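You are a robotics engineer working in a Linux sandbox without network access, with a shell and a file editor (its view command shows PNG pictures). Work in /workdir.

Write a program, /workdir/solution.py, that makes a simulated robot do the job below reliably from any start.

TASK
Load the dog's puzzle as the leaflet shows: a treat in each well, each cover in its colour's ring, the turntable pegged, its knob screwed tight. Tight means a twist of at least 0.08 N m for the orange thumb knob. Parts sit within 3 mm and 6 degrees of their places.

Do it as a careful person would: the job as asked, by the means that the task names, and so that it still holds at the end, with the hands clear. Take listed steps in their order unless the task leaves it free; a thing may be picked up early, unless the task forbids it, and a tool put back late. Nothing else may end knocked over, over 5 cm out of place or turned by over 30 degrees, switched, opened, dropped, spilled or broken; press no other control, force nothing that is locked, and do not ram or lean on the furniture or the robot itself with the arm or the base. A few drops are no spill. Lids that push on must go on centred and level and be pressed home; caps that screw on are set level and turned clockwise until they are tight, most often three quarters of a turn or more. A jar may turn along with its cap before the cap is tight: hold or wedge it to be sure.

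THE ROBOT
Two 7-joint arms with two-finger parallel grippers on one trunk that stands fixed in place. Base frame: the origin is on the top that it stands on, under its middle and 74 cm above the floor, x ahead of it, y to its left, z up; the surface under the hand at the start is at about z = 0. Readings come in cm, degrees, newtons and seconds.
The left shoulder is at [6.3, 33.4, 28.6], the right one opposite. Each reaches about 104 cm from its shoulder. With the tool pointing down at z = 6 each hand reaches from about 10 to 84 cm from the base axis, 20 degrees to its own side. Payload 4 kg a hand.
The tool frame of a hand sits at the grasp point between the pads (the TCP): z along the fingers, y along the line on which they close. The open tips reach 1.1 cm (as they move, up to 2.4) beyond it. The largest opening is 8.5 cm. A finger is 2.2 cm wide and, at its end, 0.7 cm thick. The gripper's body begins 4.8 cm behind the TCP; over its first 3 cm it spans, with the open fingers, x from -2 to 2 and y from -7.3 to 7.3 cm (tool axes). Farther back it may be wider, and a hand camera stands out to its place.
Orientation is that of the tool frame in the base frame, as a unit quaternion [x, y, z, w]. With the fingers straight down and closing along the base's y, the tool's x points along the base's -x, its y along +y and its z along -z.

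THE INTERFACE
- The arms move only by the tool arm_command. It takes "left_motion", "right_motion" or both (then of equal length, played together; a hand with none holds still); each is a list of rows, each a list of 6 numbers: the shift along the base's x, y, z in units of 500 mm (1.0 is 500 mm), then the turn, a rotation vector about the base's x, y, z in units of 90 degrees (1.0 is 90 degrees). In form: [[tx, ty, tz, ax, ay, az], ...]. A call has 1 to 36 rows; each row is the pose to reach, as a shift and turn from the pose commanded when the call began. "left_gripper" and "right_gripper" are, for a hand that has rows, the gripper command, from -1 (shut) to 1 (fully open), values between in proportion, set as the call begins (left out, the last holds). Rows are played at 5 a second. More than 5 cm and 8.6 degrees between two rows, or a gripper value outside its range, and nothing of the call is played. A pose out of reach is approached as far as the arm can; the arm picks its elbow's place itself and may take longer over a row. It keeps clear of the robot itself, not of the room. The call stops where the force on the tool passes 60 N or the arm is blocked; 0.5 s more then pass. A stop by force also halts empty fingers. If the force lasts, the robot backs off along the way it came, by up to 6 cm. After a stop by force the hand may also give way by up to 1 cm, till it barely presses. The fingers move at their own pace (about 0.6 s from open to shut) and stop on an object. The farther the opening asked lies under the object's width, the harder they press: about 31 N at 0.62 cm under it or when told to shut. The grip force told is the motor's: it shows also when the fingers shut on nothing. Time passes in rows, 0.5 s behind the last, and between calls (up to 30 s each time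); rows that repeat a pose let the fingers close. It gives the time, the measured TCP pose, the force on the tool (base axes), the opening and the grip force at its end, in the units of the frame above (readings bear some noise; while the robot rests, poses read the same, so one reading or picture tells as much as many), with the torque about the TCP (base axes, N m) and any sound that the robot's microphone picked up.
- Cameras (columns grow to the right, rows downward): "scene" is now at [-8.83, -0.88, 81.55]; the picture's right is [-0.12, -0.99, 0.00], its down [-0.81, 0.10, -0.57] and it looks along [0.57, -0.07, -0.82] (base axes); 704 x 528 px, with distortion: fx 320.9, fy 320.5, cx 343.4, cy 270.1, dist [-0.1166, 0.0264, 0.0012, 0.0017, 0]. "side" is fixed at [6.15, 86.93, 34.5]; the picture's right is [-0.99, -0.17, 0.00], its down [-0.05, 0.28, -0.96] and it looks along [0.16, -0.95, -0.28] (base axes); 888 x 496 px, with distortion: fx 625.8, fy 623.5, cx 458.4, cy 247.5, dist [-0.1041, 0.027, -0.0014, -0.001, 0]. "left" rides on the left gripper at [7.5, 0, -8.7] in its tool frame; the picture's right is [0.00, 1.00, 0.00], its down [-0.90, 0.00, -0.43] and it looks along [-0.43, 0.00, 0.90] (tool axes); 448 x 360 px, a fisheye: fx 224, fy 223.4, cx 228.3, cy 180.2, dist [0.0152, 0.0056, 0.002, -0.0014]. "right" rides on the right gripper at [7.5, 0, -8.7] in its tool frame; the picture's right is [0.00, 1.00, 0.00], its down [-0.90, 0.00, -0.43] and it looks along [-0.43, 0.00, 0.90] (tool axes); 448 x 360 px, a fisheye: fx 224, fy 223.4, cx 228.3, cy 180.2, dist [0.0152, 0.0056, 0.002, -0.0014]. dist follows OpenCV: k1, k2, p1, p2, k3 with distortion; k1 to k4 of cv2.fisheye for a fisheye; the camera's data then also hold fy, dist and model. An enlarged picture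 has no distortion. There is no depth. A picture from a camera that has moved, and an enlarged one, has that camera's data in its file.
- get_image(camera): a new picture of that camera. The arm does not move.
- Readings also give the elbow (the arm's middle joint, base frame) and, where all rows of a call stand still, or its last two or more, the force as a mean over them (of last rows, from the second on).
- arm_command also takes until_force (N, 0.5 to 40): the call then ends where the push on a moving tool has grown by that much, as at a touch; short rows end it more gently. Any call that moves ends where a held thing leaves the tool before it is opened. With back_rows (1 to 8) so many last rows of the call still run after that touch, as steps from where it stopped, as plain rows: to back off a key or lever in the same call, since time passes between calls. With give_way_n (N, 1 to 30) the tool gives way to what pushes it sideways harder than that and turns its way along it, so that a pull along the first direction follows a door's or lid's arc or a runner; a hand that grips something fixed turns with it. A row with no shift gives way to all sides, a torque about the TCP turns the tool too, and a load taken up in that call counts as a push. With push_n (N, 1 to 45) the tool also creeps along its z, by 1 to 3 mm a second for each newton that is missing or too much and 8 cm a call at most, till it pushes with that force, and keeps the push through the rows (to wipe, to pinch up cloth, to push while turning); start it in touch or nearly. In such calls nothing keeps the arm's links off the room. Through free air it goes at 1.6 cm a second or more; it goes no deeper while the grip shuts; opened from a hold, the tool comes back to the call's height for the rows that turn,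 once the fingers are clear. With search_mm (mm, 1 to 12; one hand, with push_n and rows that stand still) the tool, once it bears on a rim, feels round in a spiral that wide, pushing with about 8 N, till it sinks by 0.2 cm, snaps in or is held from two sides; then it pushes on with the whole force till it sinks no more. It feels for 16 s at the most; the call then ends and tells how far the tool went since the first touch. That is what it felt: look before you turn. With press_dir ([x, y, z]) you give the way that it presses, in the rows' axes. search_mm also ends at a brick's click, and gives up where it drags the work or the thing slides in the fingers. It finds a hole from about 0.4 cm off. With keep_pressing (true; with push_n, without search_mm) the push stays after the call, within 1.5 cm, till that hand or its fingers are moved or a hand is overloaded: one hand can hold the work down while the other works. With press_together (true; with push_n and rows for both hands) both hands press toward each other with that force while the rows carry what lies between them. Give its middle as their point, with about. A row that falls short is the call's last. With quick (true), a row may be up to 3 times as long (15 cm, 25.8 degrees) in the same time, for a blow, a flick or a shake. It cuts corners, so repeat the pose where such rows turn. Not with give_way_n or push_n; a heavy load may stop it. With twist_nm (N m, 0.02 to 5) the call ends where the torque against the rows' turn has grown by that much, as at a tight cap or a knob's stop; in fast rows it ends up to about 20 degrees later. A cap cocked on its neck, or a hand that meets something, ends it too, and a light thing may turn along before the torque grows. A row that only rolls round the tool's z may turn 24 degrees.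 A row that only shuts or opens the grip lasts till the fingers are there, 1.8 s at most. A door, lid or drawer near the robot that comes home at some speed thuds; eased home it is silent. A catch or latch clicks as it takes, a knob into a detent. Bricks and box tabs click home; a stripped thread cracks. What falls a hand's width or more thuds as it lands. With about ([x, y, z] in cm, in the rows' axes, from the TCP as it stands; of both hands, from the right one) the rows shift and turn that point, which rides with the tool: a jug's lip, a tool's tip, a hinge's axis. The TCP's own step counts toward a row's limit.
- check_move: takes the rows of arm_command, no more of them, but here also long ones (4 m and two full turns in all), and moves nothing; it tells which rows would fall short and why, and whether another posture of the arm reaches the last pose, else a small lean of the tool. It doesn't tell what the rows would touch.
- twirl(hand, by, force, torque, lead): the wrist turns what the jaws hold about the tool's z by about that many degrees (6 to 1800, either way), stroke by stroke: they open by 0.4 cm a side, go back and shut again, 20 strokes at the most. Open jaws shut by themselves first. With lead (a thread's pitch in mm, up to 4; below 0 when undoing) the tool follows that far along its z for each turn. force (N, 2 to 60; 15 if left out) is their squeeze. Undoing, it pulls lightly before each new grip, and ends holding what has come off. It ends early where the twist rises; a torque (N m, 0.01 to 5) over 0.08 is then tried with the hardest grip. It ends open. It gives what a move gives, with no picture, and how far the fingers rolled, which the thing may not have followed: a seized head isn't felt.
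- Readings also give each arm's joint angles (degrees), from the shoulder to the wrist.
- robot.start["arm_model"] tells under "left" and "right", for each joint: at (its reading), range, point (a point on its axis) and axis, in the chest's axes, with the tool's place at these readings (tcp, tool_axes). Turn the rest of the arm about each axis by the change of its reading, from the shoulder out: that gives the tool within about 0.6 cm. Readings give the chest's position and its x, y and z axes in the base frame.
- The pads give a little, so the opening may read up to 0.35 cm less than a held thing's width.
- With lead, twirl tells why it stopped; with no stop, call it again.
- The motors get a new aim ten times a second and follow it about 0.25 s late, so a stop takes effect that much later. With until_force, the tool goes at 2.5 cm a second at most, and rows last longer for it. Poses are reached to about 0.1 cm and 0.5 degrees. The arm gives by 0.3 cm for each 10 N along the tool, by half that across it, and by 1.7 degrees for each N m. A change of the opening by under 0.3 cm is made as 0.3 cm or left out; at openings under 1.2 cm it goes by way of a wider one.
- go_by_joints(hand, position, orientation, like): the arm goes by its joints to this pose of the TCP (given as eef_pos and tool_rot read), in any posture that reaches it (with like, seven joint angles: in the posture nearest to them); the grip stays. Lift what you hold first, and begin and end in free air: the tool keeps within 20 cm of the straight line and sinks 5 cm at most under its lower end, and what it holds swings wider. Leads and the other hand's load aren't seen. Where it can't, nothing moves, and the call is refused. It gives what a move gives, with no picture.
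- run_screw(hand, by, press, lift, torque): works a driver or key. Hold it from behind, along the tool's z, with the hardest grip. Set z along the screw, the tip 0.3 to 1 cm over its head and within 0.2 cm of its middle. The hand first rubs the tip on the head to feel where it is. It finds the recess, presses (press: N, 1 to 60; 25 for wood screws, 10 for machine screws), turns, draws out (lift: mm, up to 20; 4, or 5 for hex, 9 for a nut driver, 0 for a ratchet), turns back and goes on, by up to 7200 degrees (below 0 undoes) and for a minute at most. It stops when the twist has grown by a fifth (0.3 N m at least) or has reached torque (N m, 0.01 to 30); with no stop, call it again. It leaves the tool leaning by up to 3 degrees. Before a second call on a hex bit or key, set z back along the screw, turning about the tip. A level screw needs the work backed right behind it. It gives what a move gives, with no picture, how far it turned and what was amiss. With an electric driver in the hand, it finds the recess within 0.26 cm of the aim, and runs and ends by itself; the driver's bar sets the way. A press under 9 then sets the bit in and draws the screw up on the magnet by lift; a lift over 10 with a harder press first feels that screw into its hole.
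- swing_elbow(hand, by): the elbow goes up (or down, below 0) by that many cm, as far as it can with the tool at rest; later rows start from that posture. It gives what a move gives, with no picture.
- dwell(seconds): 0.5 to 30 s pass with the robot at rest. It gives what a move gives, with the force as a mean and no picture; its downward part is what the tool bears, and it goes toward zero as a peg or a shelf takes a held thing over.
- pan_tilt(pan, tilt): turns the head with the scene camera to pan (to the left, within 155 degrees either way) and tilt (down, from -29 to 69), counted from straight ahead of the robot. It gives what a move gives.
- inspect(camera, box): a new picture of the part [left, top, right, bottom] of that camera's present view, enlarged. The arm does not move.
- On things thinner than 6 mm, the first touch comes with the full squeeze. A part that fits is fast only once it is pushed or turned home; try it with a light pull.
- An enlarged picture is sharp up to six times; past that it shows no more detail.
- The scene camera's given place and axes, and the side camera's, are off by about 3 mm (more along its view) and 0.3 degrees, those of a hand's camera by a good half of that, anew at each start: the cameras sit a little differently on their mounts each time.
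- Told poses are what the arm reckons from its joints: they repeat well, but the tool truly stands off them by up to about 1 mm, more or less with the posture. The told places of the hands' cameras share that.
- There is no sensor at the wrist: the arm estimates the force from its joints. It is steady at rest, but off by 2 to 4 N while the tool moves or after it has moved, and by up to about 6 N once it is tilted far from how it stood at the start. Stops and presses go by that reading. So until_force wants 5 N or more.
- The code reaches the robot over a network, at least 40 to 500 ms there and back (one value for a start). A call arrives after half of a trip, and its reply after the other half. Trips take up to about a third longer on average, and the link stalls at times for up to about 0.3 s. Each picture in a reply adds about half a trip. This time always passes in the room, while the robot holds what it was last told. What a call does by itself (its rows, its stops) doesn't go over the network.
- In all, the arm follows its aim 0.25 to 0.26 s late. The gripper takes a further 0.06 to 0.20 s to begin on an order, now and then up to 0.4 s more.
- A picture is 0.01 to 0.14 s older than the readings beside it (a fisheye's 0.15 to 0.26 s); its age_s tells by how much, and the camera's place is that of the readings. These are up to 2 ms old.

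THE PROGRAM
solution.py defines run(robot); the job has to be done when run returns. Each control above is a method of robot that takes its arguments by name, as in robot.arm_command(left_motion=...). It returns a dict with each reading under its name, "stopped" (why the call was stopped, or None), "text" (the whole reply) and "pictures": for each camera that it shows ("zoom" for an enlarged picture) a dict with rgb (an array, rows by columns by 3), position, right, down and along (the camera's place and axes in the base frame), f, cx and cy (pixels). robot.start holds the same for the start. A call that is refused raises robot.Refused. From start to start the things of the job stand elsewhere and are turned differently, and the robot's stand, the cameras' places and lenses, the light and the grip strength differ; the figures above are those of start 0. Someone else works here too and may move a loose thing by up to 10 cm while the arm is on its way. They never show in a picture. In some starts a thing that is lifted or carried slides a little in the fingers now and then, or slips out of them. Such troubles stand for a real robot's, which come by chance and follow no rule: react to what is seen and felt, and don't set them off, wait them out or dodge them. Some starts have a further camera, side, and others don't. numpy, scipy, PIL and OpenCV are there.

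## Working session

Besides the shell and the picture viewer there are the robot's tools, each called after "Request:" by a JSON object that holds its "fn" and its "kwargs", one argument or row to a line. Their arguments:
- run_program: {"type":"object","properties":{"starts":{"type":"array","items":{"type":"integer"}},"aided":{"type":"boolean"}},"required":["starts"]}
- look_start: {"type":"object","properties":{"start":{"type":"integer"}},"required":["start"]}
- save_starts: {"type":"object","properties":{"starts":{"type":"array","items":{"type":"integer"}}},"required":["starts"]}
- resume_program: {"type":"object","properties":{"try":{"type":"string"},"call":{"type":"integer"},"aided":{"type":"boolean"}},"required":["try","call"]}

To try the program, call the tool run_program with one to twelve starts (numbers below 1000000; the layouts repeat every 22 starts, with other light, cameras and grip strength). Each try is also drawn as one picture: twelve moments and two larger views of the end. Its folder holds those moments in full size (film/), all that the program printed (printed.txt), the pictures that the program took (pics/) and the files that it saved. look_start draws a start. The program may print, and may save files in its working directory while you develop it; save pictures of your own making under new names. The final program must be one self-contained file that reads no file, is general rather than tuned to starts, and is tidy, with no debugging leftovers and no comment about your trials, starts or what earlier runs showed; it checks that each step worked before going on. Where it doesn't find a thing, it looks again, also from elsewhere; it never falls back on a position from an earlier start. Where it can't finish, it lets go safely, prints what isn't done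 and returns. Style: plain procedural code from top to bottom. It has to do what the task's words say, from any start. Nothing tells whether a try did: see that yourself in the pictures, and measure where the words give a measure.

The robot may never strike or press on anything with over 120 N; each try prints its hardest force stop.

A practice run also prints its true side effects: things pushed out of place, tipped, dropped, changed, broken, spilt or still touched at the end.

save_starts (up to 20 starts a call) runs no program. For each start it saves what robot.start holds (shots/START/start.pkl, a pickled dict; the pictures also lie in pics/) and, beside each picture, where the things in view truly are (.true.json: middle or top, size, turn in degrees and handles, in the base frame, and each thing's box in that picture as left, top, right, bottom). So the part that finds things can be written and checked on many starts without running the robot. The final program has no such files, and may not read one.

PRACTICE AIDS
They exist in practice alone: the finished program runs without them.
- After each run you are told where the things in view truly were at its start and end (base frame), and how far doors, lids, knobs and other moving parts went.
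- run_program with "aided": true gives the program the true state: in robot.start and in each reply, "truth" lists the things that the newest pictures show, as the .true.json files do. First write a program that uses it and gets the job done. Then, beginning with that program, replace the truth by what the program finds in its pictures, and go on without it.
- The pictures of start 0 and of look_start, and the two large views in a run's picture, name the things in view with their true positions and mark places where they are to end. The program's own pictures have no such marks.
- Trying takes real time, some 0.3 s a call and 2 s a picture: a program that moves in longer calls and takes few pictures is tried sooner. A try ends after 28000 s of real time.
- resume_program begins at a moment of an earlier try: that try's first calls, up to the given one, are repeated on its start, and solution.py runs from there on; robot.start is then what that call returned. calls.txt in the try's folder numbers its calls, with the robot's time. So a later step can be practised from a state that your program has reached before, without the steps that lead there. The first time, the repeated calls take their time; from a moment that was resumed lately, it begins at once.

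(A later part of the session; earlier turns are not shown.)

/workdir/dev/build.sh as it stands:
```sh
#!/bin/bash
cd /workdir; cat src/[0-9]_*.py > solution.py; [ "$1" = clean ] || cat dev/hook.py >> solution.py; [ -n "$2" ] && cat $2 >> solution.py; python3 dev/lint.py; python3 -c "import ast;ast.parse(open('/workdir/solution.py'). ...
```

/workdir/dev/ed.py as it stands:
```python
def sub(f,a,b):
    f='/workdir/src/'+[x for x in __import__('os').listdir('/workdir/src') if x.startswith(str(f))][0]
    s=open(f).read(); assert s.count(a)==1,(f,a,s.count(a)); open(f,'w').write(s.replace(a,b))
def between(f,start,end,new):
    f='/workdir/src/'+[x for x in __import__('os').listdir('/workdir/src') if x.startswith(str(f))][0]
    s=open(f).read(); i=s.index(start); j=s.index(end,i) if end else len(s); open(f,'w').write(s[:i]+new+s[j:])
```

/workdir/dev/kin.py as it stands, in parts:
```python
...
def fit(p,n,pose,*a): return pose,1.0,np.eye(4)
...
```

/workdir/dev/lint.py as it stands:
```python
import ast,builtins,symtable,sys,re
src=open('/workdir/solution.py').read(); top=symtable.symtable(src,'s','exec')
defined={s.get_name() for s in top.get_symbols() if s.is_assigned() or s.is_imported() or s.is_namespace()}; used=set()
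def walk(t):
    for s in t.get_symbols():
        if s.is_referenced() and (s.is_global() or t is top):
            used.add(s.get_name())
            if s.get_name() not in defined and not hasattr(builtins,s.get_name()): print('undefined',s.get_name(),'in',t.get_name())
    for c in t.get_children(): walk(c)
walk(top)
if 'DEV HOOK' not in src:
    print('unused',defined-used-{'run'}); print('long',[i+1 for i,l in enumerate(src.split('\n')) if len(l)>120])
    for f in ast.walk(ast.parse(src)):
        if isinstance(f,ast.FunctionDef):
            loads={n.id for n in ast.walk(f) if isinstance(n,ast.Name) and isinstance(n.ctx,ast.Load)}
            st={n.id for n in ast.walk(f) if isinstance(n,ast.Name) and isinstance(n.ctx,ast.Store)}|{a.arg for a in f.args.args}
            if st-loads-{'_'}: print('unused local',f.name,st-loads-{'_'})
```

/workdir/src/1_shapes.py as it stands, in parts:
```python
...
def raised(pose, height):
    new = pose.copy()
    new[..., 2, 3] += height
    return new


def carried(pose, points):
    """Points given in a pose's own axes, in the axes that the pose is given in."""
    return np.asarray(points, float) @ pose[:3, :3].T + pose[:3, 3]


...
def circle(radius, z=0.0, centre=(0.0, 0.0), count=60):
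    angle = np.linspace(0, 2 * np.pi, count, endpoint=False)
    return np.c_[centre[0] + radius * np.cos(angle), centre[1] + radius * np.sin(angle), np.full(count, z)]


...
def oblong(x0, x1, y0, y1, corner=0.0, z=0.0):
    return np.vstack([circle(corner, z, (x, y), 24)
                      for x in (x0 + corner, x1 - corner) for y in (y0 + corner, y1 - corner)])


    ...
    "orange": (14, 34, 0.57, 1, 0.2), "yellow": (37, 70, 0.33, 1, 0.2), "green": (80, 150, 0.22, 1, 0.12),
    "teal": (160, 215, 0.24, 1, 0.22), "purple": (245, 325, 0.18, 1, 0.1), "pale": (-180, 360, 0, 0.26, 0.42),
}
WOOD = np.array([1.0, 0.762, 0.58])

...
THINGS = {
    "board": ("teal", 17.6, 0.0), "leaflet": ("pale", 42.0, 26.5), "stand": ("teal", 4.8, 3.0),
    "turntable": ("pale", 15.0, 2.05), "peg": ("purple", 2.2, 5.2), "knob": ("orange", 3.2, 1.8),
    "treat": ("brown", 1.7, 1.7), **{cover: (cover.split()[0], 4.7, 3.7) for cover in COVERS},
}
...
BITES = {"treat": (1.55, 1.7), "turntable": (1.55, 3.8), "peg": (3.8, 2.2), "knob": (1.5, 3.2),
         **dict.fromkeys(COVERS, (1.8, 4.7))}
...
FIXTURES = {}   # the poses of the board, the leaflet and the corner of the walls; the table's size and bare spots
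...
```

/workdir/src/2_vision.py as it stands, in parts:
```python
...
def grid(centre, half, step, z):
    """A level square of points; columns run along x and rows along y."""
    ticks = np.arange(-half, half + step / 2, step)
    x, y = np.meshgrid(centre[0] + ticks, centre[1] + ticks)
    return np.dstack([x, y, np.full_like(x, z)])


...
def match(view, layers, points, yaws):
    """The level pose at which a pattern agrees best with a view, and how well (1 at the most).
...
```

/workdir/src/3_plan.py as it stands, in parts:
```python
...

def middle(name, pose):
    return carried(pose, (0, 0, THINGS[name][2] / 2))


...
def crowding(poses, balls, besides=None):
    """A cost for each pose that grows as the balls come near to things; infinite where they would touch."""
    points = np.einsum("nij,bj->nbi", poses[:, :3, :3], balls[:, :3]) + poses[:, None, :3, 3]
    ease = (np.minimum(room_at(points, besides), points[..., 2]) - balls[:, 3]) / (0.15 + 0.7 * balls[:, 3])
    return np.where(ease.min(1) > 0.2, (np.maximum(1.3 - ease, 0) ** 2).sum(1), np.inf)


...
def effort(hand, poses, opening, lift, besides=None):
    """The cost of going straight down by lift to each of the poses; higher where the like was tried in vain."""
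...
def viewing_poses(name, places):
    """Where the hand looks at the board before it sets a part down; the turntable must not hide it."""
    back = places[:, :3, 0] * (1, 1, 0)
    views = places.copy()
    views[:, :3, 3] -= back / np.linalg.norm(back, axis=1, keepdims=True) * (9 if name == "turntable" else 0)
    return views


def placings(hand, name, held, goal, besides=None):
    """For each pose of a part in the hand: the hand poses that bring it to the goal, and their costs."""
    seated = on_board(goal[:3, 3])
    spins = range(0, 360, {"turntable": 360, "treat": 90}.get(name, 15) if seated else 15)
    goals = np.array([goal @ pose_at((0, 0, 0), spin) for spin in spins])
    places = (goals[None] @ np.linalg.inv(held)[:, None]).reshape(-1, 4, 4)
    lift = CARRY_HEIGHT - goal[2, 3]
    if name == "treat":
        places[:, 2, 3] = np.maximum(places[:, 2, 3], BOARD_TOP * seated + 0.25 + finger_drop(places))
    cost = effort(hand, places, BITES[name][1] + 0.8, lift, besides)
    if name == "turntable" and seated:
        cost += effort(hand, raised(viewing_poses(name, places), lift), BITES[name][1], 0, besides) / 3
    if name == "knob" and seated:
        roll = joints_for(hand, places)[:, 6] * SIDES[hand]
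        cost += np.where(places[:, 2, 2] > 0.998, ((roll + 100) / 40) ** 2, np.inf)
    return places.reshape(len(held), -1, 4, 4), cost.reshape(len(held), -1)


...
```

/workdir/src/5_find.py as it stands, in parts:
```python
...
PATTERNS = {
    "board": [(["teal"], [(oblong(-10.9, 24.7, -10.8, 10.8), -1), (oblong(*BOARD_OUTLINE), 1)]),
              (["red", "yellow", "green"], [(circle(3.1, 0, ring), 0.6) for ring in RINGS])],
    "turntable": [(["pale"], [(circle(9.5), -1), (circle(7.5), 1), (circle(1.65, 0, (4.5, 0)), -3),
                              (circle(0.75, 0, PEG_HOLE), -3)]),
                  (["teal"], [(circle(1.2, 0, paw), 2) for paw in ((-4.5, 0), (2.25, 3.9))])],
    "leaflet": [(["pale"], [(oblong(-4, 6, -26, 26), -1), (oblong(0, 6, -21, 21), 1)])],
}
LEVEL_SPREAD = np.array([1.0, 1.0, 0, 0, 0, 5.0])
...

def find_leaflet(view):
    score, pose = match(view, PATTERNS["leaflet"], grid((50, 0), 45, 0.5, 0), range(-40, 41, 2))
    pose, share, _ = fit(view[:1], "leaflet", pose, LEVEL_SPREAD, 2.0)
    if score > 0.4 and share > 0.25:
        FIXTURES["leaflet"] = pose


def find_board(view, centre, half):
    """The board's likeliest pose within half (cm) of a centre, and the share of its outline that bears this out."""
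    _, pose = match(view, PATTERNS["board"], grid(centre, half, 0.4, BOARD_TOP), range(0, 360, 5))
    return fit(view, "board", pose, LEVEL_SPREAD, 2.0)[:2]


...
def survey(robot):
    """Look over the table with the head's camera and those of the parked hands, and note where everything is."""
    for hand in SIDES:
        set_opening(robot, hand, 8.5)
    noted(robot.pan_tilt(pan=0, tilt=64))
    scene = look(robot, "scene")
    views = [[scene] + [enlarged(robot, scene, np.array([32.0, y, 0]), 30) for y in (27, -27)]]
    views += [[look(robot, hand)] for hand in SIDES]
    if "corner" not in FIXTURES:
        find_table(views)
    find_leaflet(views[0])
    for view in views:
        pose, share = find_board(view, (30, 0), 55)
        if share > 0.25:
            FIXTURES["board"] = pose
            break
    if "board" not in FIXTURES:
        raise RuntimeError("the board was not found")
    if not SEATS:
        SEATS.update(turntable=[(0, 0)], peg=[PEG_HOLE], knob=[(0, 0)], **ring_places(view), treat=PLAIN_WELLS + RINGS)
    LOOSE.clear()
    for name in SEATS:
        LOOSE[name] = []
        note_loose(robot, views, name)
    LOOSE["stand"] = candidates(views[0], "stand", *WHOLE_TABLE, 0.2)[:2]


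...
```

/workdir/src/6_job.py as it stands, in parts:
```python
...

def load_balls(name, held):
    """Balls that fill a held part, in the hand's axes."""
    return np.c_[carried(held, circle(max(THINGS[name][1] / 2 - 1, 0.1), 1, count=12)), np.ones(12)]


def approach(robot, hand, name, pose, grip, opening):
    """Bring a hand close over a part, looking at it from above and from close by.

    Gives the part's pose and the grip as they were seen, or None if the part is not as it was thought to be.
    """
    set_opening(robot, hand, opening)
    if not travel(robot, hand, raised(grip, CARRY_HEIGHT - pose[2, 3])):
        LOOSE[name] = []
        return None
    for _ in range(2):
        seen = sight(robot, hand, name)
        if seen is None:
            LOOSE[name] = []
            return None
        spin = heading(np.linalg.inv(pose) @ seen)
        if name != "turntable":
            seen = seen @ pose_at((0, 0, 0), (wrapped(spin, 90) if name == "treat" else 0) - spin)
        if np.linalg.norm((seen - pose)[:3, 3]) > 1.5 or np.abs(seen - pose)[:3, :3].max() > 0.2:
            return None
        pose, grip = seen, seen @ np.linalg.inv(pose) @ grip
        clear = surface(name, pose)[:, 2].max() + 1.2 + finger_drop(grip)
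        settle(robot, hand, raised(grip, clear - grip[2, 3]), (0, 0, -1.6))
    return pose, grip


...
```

```bash
cd /workdir && python3 - <<'E'
exec(open('dev/ed.py').read())
between(5,'def find_leaflet(','def find_board(','''def find_leaflet(views):
    """Find the leaflet, which stands in the arms' way. Its last pose is kept if no view shows it well."""
    guesses = [match(view, PATTERNS["leaflet"], grid((55, 0), 45, 0.5, 0), range(-40, 41, 2))[1] for view in views]
    fits = [fit(view[:1], "leaflet", guess, LEVEL_SPREAD, 2.0)[:2] for view, guess in zip(views, guesses)]
    pose, share = next((result for result in fits if result[1] > 0.85), max(fits, key=lambda result: result[1]))
    if share > 0.55:
        FIXTURES["leaflet"] = pose


''')
sub(5,'find_leaflet(views[0])','find_leaflet(views)')
sub(5,'''"leaflet": [(["pale"], [(oblong(-4, 6, -26, 26), -1), (oblong(0, 6, -21, 21), 1)])],''','''"leaflet": [(["paper"], [(oblong(-10, 20, -27, 27), -1), (oblong(0, 20, -21, 21), 1)])],''')
sub(1,'''"pale": (-180, 360, 0, 0.26, 0.42),
''','''"pale": (-180, 360, 0, 0.26, 0.42),
    "paper": (-180, 360, 0, 0.33, 0.35),
''')
sub(1,'"leaflet": ("pale", 42.0, 26.5)','"leaflet": ("paper", 42.0, 26.5)')
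E
cat dev/kin.py | head -50; pgrep -af harvest
```

```text
# offline kinematic run of the whole job with perfect senses
exec(open('/workdir/dev/layouts.py').read().split("if __name__")[0])
import copy
class Fake:
    class Refused(Exception): pass
    def __init__(s,st):
        s.start=st; s.P={h:None for h in SIDES}; s.w={h:8.5 for h in SIDES}; s.t=0; s.held={}; s.minroom=9; s.notes=[]
        READINGS.update(st)
        for h in SIDES: s.P[h]=hand_pose(h)
    def rep(s,stop=None,**k):
        r={'stopped':stop,'time':s.t,**k}
        for h in SIDES:
            p=s.P[h]; r.update({h+'_eef_pos':p[:3,3].copy(),h+'_tool_rot':Rotation.from_matrix(p[:3,:3]@TOOL).as_quat(),h+'_joint angles':joints_for(h,p[None])[0],h+'_gripper_width':s.w[h]})
        return r
    def arm_command(s,about=None,push_n=None,**k):
        h='left' if 'left_motion' in k else 'right'; rows=np.array(k[h+'_motion']); s.t+=len(rows)/5+.5
        assert len(rows)<=36
        d=np.diff(np.vstack([np.zeros(6),rows]),axis=0); assert (np.linalg.norm(d[:,:3],axis=1)*50<5.01).all() and (np.linalg.norm(d[:,3:],axis=1)*90<8.61).all(),rows
        p0=s.P[h]
        for row in rows:
            s.P[h]=nudged(p0,row*[50,50,50,90,90,90]); q=joints_for(h,s.P[h][None])[0]
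            if abs(q[6])>172 or abs(q[5])>118 or q[3]>146 or q[3]<5: s.notes.append('limit %s %s'%(h,np.round(q))); break
        if h+'_gripper' in k:
            w=(k[h+'_gripper']+1)*4.25
            if w==0:
                pt=carried(s.P[h],(0,0,-1.6)); n,i=min(((n,i) for n in WORLD for i in range(len(WORLD[n]))),key=lambda e:np.linalg.norm(middle(e[0],WORLD[e[0]][e[1]])-pt))
                s.held[h]=(n,np.linalg.inv(s.P[h])@WORLD[n].pop(i)); w=BITES[n][1]
            elif h in s.held:
                n,rel=s.held.pop(h); p=s.P[h]@rel
                if not on_board(p[:3,3]): p=raised(p,-min(carried(p,b)[:,2].min() for b,_ in SHAPES[n]))
                WORLD[n].append(p)
            s.w[h]=w
        return s.rep()
    def go_by_joints(s,hand,position,orientation,like):
        p=pose_at(position); p[:3,:3]=Rotation.from_quat(orientation).as_matrix()@TOOL
        q0=joints_for(hand,s.P[hand][None])[0]; s.t+=np.abs(q0-like).max()/18+1; s.P[hand]=p; return s.rep()
    def twirl(s,hand,**k): s.t+=90; return s.rep('twist',**{'fingers rolled':5})
def survey(robot):
    FIXTURES.update(FIX0); LOOSE.clear(); LOOSE.update({n:[p for p in v if not on_board(p[:3,3]) or p[2,3]>3.1 and n not in[x for x,_ in PLACED]] for n,v in WORLD.items()}); LOOSE['stand']=STAND
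    if not SEATS: SEATS.update({'turntable':[(0,0)],'peg':[PEG_HOLE],'knob':[(0,0)],'green cover':[RINGS[2]],'yellow cover':[RINGS[1]],'red cover':[RINGS[0]],'treat':PLAIN_WELLS+RINGS})
def look(robot,c): return {}
def enlarged(*a): return {}
def measure_board(v): return True
def measure_held(robot,hand,wide,name,held): return robot.held[hand][1]
def fit(p,n,pose,*a): return pose,1.0,np.eye(4)
def sunk_treat(robot,where):
    eye = carried(FIXTURES["board"], (*where, 19))
    hand, lookout = easiest(np.array([pose_at(eye, yaw, tilt) @ pose_at(-CAMERA) for yaw in range(0, 360, 15) for tilt in (0, 15, -15, 30)]), 3.3, 0)
    if hand is None or not travel(robot, hand, lookout): robot.notes.append('NO LOOKOUT'); return None
    OUT.append(hand[0]+'%.0f'%lean(lookout))
```

```bash
cd /workdir && pkill -f dev/harvest.py; timeout 560 python3 dev/kin.py 2>&1 | tail -24 | cut -c1-150; dev/build.sh x; cp -r src backup/src_017
```

```text
0 ok t502 cpu3 tr:R8 r0 tr:R8 r0 tr:R8 r0 tr:R16 l0 tr:L16 l0 tu:R0 pe:R0 kn:L0 gr:L0 ye:L0 re:R8 ['limit left [ 41.  58.   0.   0.   0. 122. 139.]'] 
1 ok t484 cpu3 tr:R0 r0 tr:R8 r0 tr:R8 r0 tr:R8 r0 tr:R8 r0 tu:L8 pe:L0 kn:L0 gr:R16 ye:L8 re:R8 [] 
2 ok t441 cpu3 tr:R0 r0 tr:R8 r0 tr:L0 l0 tr:L0 l0 tr:L0 l0 tu:L8 pe:L16 kn:R0 gr:R0 ye:R0 re:R0 ['limit left [  1.   9.   0.  89.   0.  82. 178.]'] 
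3 ok t467 cpu3 tr:L0 l0 tr:L0 l0 tr:L8 l0 tr:L0 l0 tr:L0 l0 tu:R8 pe:R0 kn:R0 gr:R0 ye:R0 re:L24 ['limit right [  -3.   17.    0.   85.   -0.   78. -1
4 ok t471 cpu3 tr:L0 l0 tr:L8 l0 tr:L0 l0 tr:L0 l0 tr:L8 l0 tu:R0 pe:L0 kn:L0 gr:R0 ye:R0 re:R0 [] 
5 ok t510 cpu3 tr:L0 l0 tr:L0 l0 tr:L8 r0 tr:L0 l0 tr:R16 r0 tu:R8 pe:L0 kn:L0 gr:R0 ye:L0 re:R0 [] 
6 ok t513 cpu3 tr:R8 r0 tr:R8 r0 tr:R8 r0 tr:R16 l0 tr:R16 l0 tu:R0 pe:R0 kn:L0 gr:R8 ye:L0 re:R0 [] 
7 ok t489 cpu3 tr:R8 r0 tr:L0 l0 tr:L0 l0 tr:L8 l0 tr:L8 l0 tu:R0 pe:L0 kn:L0 gr:R0 ye:L0 re:L0 [] 
8 ok t489 cpu3 tr:R8 r0 tr:L0 l0 tr:L0 l0 tr:L16 l0 nonudge tr:L0 l0 tu:R0 pe:L8 kn:L0 gr:L0 ye:L16 re:L0 ['limit right [  7.  13.   0.  87.   0.  79.
9 ok t505 cpu3 tr:L0 l0 tr:L8 l0 tr:L8 l0 tr:L0 l0 tr:R32 l0 tu:R0 pe:R16 kn:R0 gr:L0 ye:L0 re:R0 ['limit left [ 38.  61.   0.   0.   0. 119. 142.]'] 
10 ok t502 cpu3 tr:R8 r0 tr:R8 r0 tr:R8 r0 tr:L8 l0 tr:R16 l0 tu:R0 pe:L0 kn:L0 gr:R8 ye:L0 re:R32 ['limit left [ 40.  58.   0.   0.   0. 122. 140.]']
11 ok t445 cpu3 tr:R0 r0 tr:R0 r0 tr:R8 r0 tr:R0 r0 tr:R8 r0 tu:L8 pe:L0 kn:L0 gr:R0 ye:R0 re:R0 ['limit left [  5.  11.   0.  88.   0.  80. 176.]'] 
12 ok t478 cpu3 tr:L0 l0 tr:L8 l0 tr:L8 l0 tr:L0 l0 tr:L8 l0 tu:R0 pe:L0 kn:L0 gr:L0 ye:L0 re:R0 [] 
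13 ok t497 cpu3 tr:R8 r0 tr:R8 r0 tr:R8 r0 tr:L16 l0 tr:R16 l0 tu:R0 pe:R0 kn:R0 gr:R32 ye:L0 re:R0 [] 
14 ok t493 cpu3 tr:L8 l0 tr:R8 r0 tr:R8 r0 tr:L8 l0 tr:L16 l0 tu:R0 pe:R0 kn:R0 gr:L0 ye:L0 re:R0 [] 
15 ok t518 cpu4 tr:L0 l0 tr:L0 l0 tr:L8 l0 tr:L0 l0 tr:L8 l0 tu:R0 tu:L0 pe:L0 kn:L0 gr:R0 ye:R0 re:R0 ['GO right [23. 19. 13.]->[13. -4. 13.]', 'GO r
16 ok t469 cpu3 tr:R0 r0 tr:R8 r0 tr:L0 l0 tr:L0 l0 tr:L0 l0 tu:R0 pe:L16 kn:L0 gr:R32 ye:L0 re:L0 [] 
17 ok t512 cpu3 tr:L0 l0 tr:L0 l0 tr:L8 l0 tr:L0 l0 tr:L16 r0 tu:R8 pe:L0 kn:L0 gr:R0 ye:L0 re:R0 [] 
18 ok t464 cpu3 tr:R0 r0 tr:R0 r0 tr:R8 r0 tr:R8 r0 tr:R8 r0 tu:R16 pe:R24 kn:L0 gr:R0 ye:R8 re:R0 ['limit left [  -1.    8.    0.   93.    0.   79. -
19 ok t477 cpu3 tr:R8 r0 tr:R8 r0 tr:R8 r0 tr:L0 l0 tr:L0 l0 tu:R0 pe:L16 kn:L0 gr:L0 ye:L0 re:R0 [] 
20 ok t479 cpu3 tr:L0 l0 tr:L0 l0 tr:L8 l0 tr:L0 l0 tr:L8 l0 tu:L8 pe:L0 kn:L0 gr:R0 ye:L0 re:R0 [] 
21 ok t513 cpu3 tr:L16 l0 tr:R8 r0 tr:R0 r0 tr:R8 r0 tr:R8 r0 tu:L16 tu:L0 pe:L0 kn:L0 gr:R0 ye:R16 re:R0 ['limit left [ 41.  59.   0.   2.   0. 119. 
1488 solution.py
```

```bash
cd /workdir && python3 dev/kin.py 15 | cut -c1-400; sed -n 50,100p dev/kin.py | cut -c1-220
```

```text
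15 ok t518 cpu4 tr:L0 l0 tr:L0 l0 tr:L8 l0 tr:L0 l0 tr:L8 l0 tu:R0 tu:L0 pe:L0 kn:L0 gr:R0 ye:R0 re:R0 ['GO right [23. 19. 13.]->[13. -4. 13.]', 'GO right [23. 19. 13.]->[13. -4. 13.]', 'GO right [23. 19. 13.]->[13. -4. 13.]', 'GO right [23. 19. 13.]->[13. -4. 13.]'] 
    OUT.append(hand[0]+'%.0f'%lean(lookout))
    tip=seat_pose('treat',where)[:3,3]+(0,0,5.1)
    if easiest(np.array([pose_at(tip,y) for y in range(0,360,15)]),0,7)[0] is None: OUT.append('nonudge')
    r=seated_pose(robot,hand,'treat',where); return None if r is None else FIXTURES['board']@r
def sight(robot,hand,name):
    near=LOOSE[name][0]
    p=min(WORLD[name],key=lambda p:np.linalg.norm(middle(name,p)-middle(name,near))).copy()
    LOOSE[name]=[p]+[q for q in LOOSE[name] if q is not near and np.linalg.norm(q[:3,3]-p[:3,3])>1]; return p
def seated_pose(robot,hand,name,where):
    g=seat_pose(name,where)
    for i,p in enumerate(WORLD[name]):
        if np.hypot(*(p-g)[:2,3])<(.9 if name=='treat' else .1) and lean(p)<20: WORLD[name].pop(i); return pose_at((*where,2.2 if name=='knob' else HEIGHTS[name][1]))
    robot.notes.append('unseated '+name)
_go=go
def go(robot,hand,goal,*a):
    r=_go(robot,hand,goal,*a)
    if not r: robot.notes.append('GO %s %s->%s'%(hand,hand_pose(hand)[:3,3].round(),goal[:3,3].round()))
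    return r
_ps=plan_step
def plan_step(name,pose,goal):
    h,g,spot=r=_ps(name,pose,goal); OUT.append(name[:2]+':'+('none' if h is None else '%s%.0f'%(h[0].upper(),lean(g)))+('>' if spot is not None else '')); return r
def trial(s,change=None):
    global WORLD,FIX0,STAND,OUT
    setup(s); STAND=LOOSE.pop('stand',[]); WORLD=copy.deepcopy(LOOSE); FIX0=dict(FIXTURES); OUT=[]
    pts=grid((35,0),45,1,0).reshape(-1,3); pts=pts[(pts[:,0]>0)&(pts[:,0]<70)]; FIX0['bare']=pts,np.full(len(pts),9.); FIX0['table']=(80,160)
    if change: change()
    st=pickle.load(open('/workdir/shots/%d/start.pkl'%s,'rb')); r=Fake(st); MOUNTS.clear(); t0=time.time()
    import io,contextlib; b=io.StringIO()
    global calibrate
    with contextlib.redirect_stdout(b): run(r)
    print(s,b.getvalue().strip()[:60] if 'Done' not in b.getvalue() else 'ok','t%.0f'%r.t,'cpu%.0f'%(time.time()-t0),' '.join(OUT),r.notes[:6],'' if all(map(is_parked,SIDES)) else 'NOT PARKED',flush=True)
_cal=calibrate
def calibrate(robot,hand): MOUNTS[hand]=np.eye(4); _cal(robot,hand)
if __name__=='__main__':
    for s in (map(int,sys.argv[1:]) if sys.argv[1:] else range(22)): trial(s)
```

```bash
cd /workdir && python3 - <<'E'
exec(open('dev/ed.py').read())
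between(6,'def load_balls(','def approach(','')
sub(3,'''def middle(name, pose):''','''def load_balls(name, held):
    """Balls that fill a held part, in the hand's axes."""
    return np.c_[carried(held, circle(max(THINGS[name][1] / 2 - 1, 0.1), 1, count=12)), np.ones(12)]


def middle(name, pose):''')
sub(3,'''        cost += effort(hand, raised(viewing_poses(name, places), lift), BITES[name][1], 0, besides) / 3
''','''        views = raised(viewing_poses(name, places), lift)
        cost += effort(hand, views, BITES[name][1], 0, besides) / 3
        cost += crowding(views @ held, load_balls(name, np.eye(4)), besides)
''')
E
timeout 560 python3 dev/kin.py 2>&1 | sed -e "s/'limit[^']*'//g" -e 's/tr:[LR][0-9]* [lr][0-9]* //g' | cut -c1-150; dev/build.sh x
```

```text
0 ok t502 cpu3 tu:R0 pe:R0 kn:L0 gr:L0 ye:L0 re:R8 [] 
1 ok t484 cpu3 tu:L8 pe:L0 kn:L0 gr:R16 ye:L8 re:R8 [] 
2 ok t441 cpu3 tu:L8 pe:L16 kn:R0 gr:R0 ye:R0 re:R0 [] 
3 ok t467 cpu3 tu:R8 pe:R0 kn:R0 gr:R0 ye:R0 re:L24 [] 
4 ok t471 cpu3 tu:R0 pe:L0 kn:L0 gr:R0 ye:R0 re:R0 [] 
5 ok t510 cpu3 tu:R8 pe:L0 kn:L0 gr:R0 ye:L0 re:R0 [] 
6 ok t513 cpu3 tu:R0 pe:R0 kn:L0 gr:R8 ye:L0 re:R0 [] 
7 ok t489 cpu3 tu:R0 pe:L0 kn:L0 gr:R0 ye:L0 re:L0 [] 
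8 ok t489 cpu3 nonudge tu:R0 pe:L8 kn:L0 gr:L0 ye:L16 re:L0 [] 
9 ok t515 cpu3 tu:R0 pe:R16 kn:R0 gr:L0 ye:L0 re:R0 [] 
10 ok t502 cpu3 tu:R0 pe:L0 kn:L0 gr:R8 ye:L0 re:R32 [] 
11 ok t445 cpu3 tu:L8 pe:L0 kn:L0 gr:R0 ye:R0 re:R0 [] 
12 ok t478 cpu3 tu:R0 pe:L0 kn:L0 gr:L0 ye:L0 re:R0 [] 
13 ok t497 cpu3 tu:R0 pe:R0 kn:R0 gr:R32 ye:L0 re:R0 [] 
14 ok t493 cpu3 tu:R0 pe:R0 kn:R0 gr:L0 ye:L0 re:R0 [] 
15 ok t492 cpu3 tu:R0 pe:L0 kn:L0 gr:R0 ye:R0 re:R0 [] 
16 ok t469 cpu3 tu:R0 pe:L16 kn:L0 gr:R32 ye:L0 re:L0 [] 
17 ok t512 cpu3 tu:R8 pe:L0 kn:L0 gr:R0 ye:L0 re:R0 [] 
18 ok t464 cpu3 tu:R16 pe:R24 kn:L0 gr:R0 ye:R8 re:R0 [] 
19 ok t477 cpu3 tu:R0 pe:L16 kn:L0 gr:L0 ye:L0 re:R0 [] 
20 ok t479 cpu3 tu:L8 pe:L0 kn:L0 gr:R0 ye:L0 re:R0 [] 
21 ok t474 cpu3 tu:L24 pe:L0 kn:L0 gr:R0 ye:R16 re:R0 [] 
1490 solution.py
```

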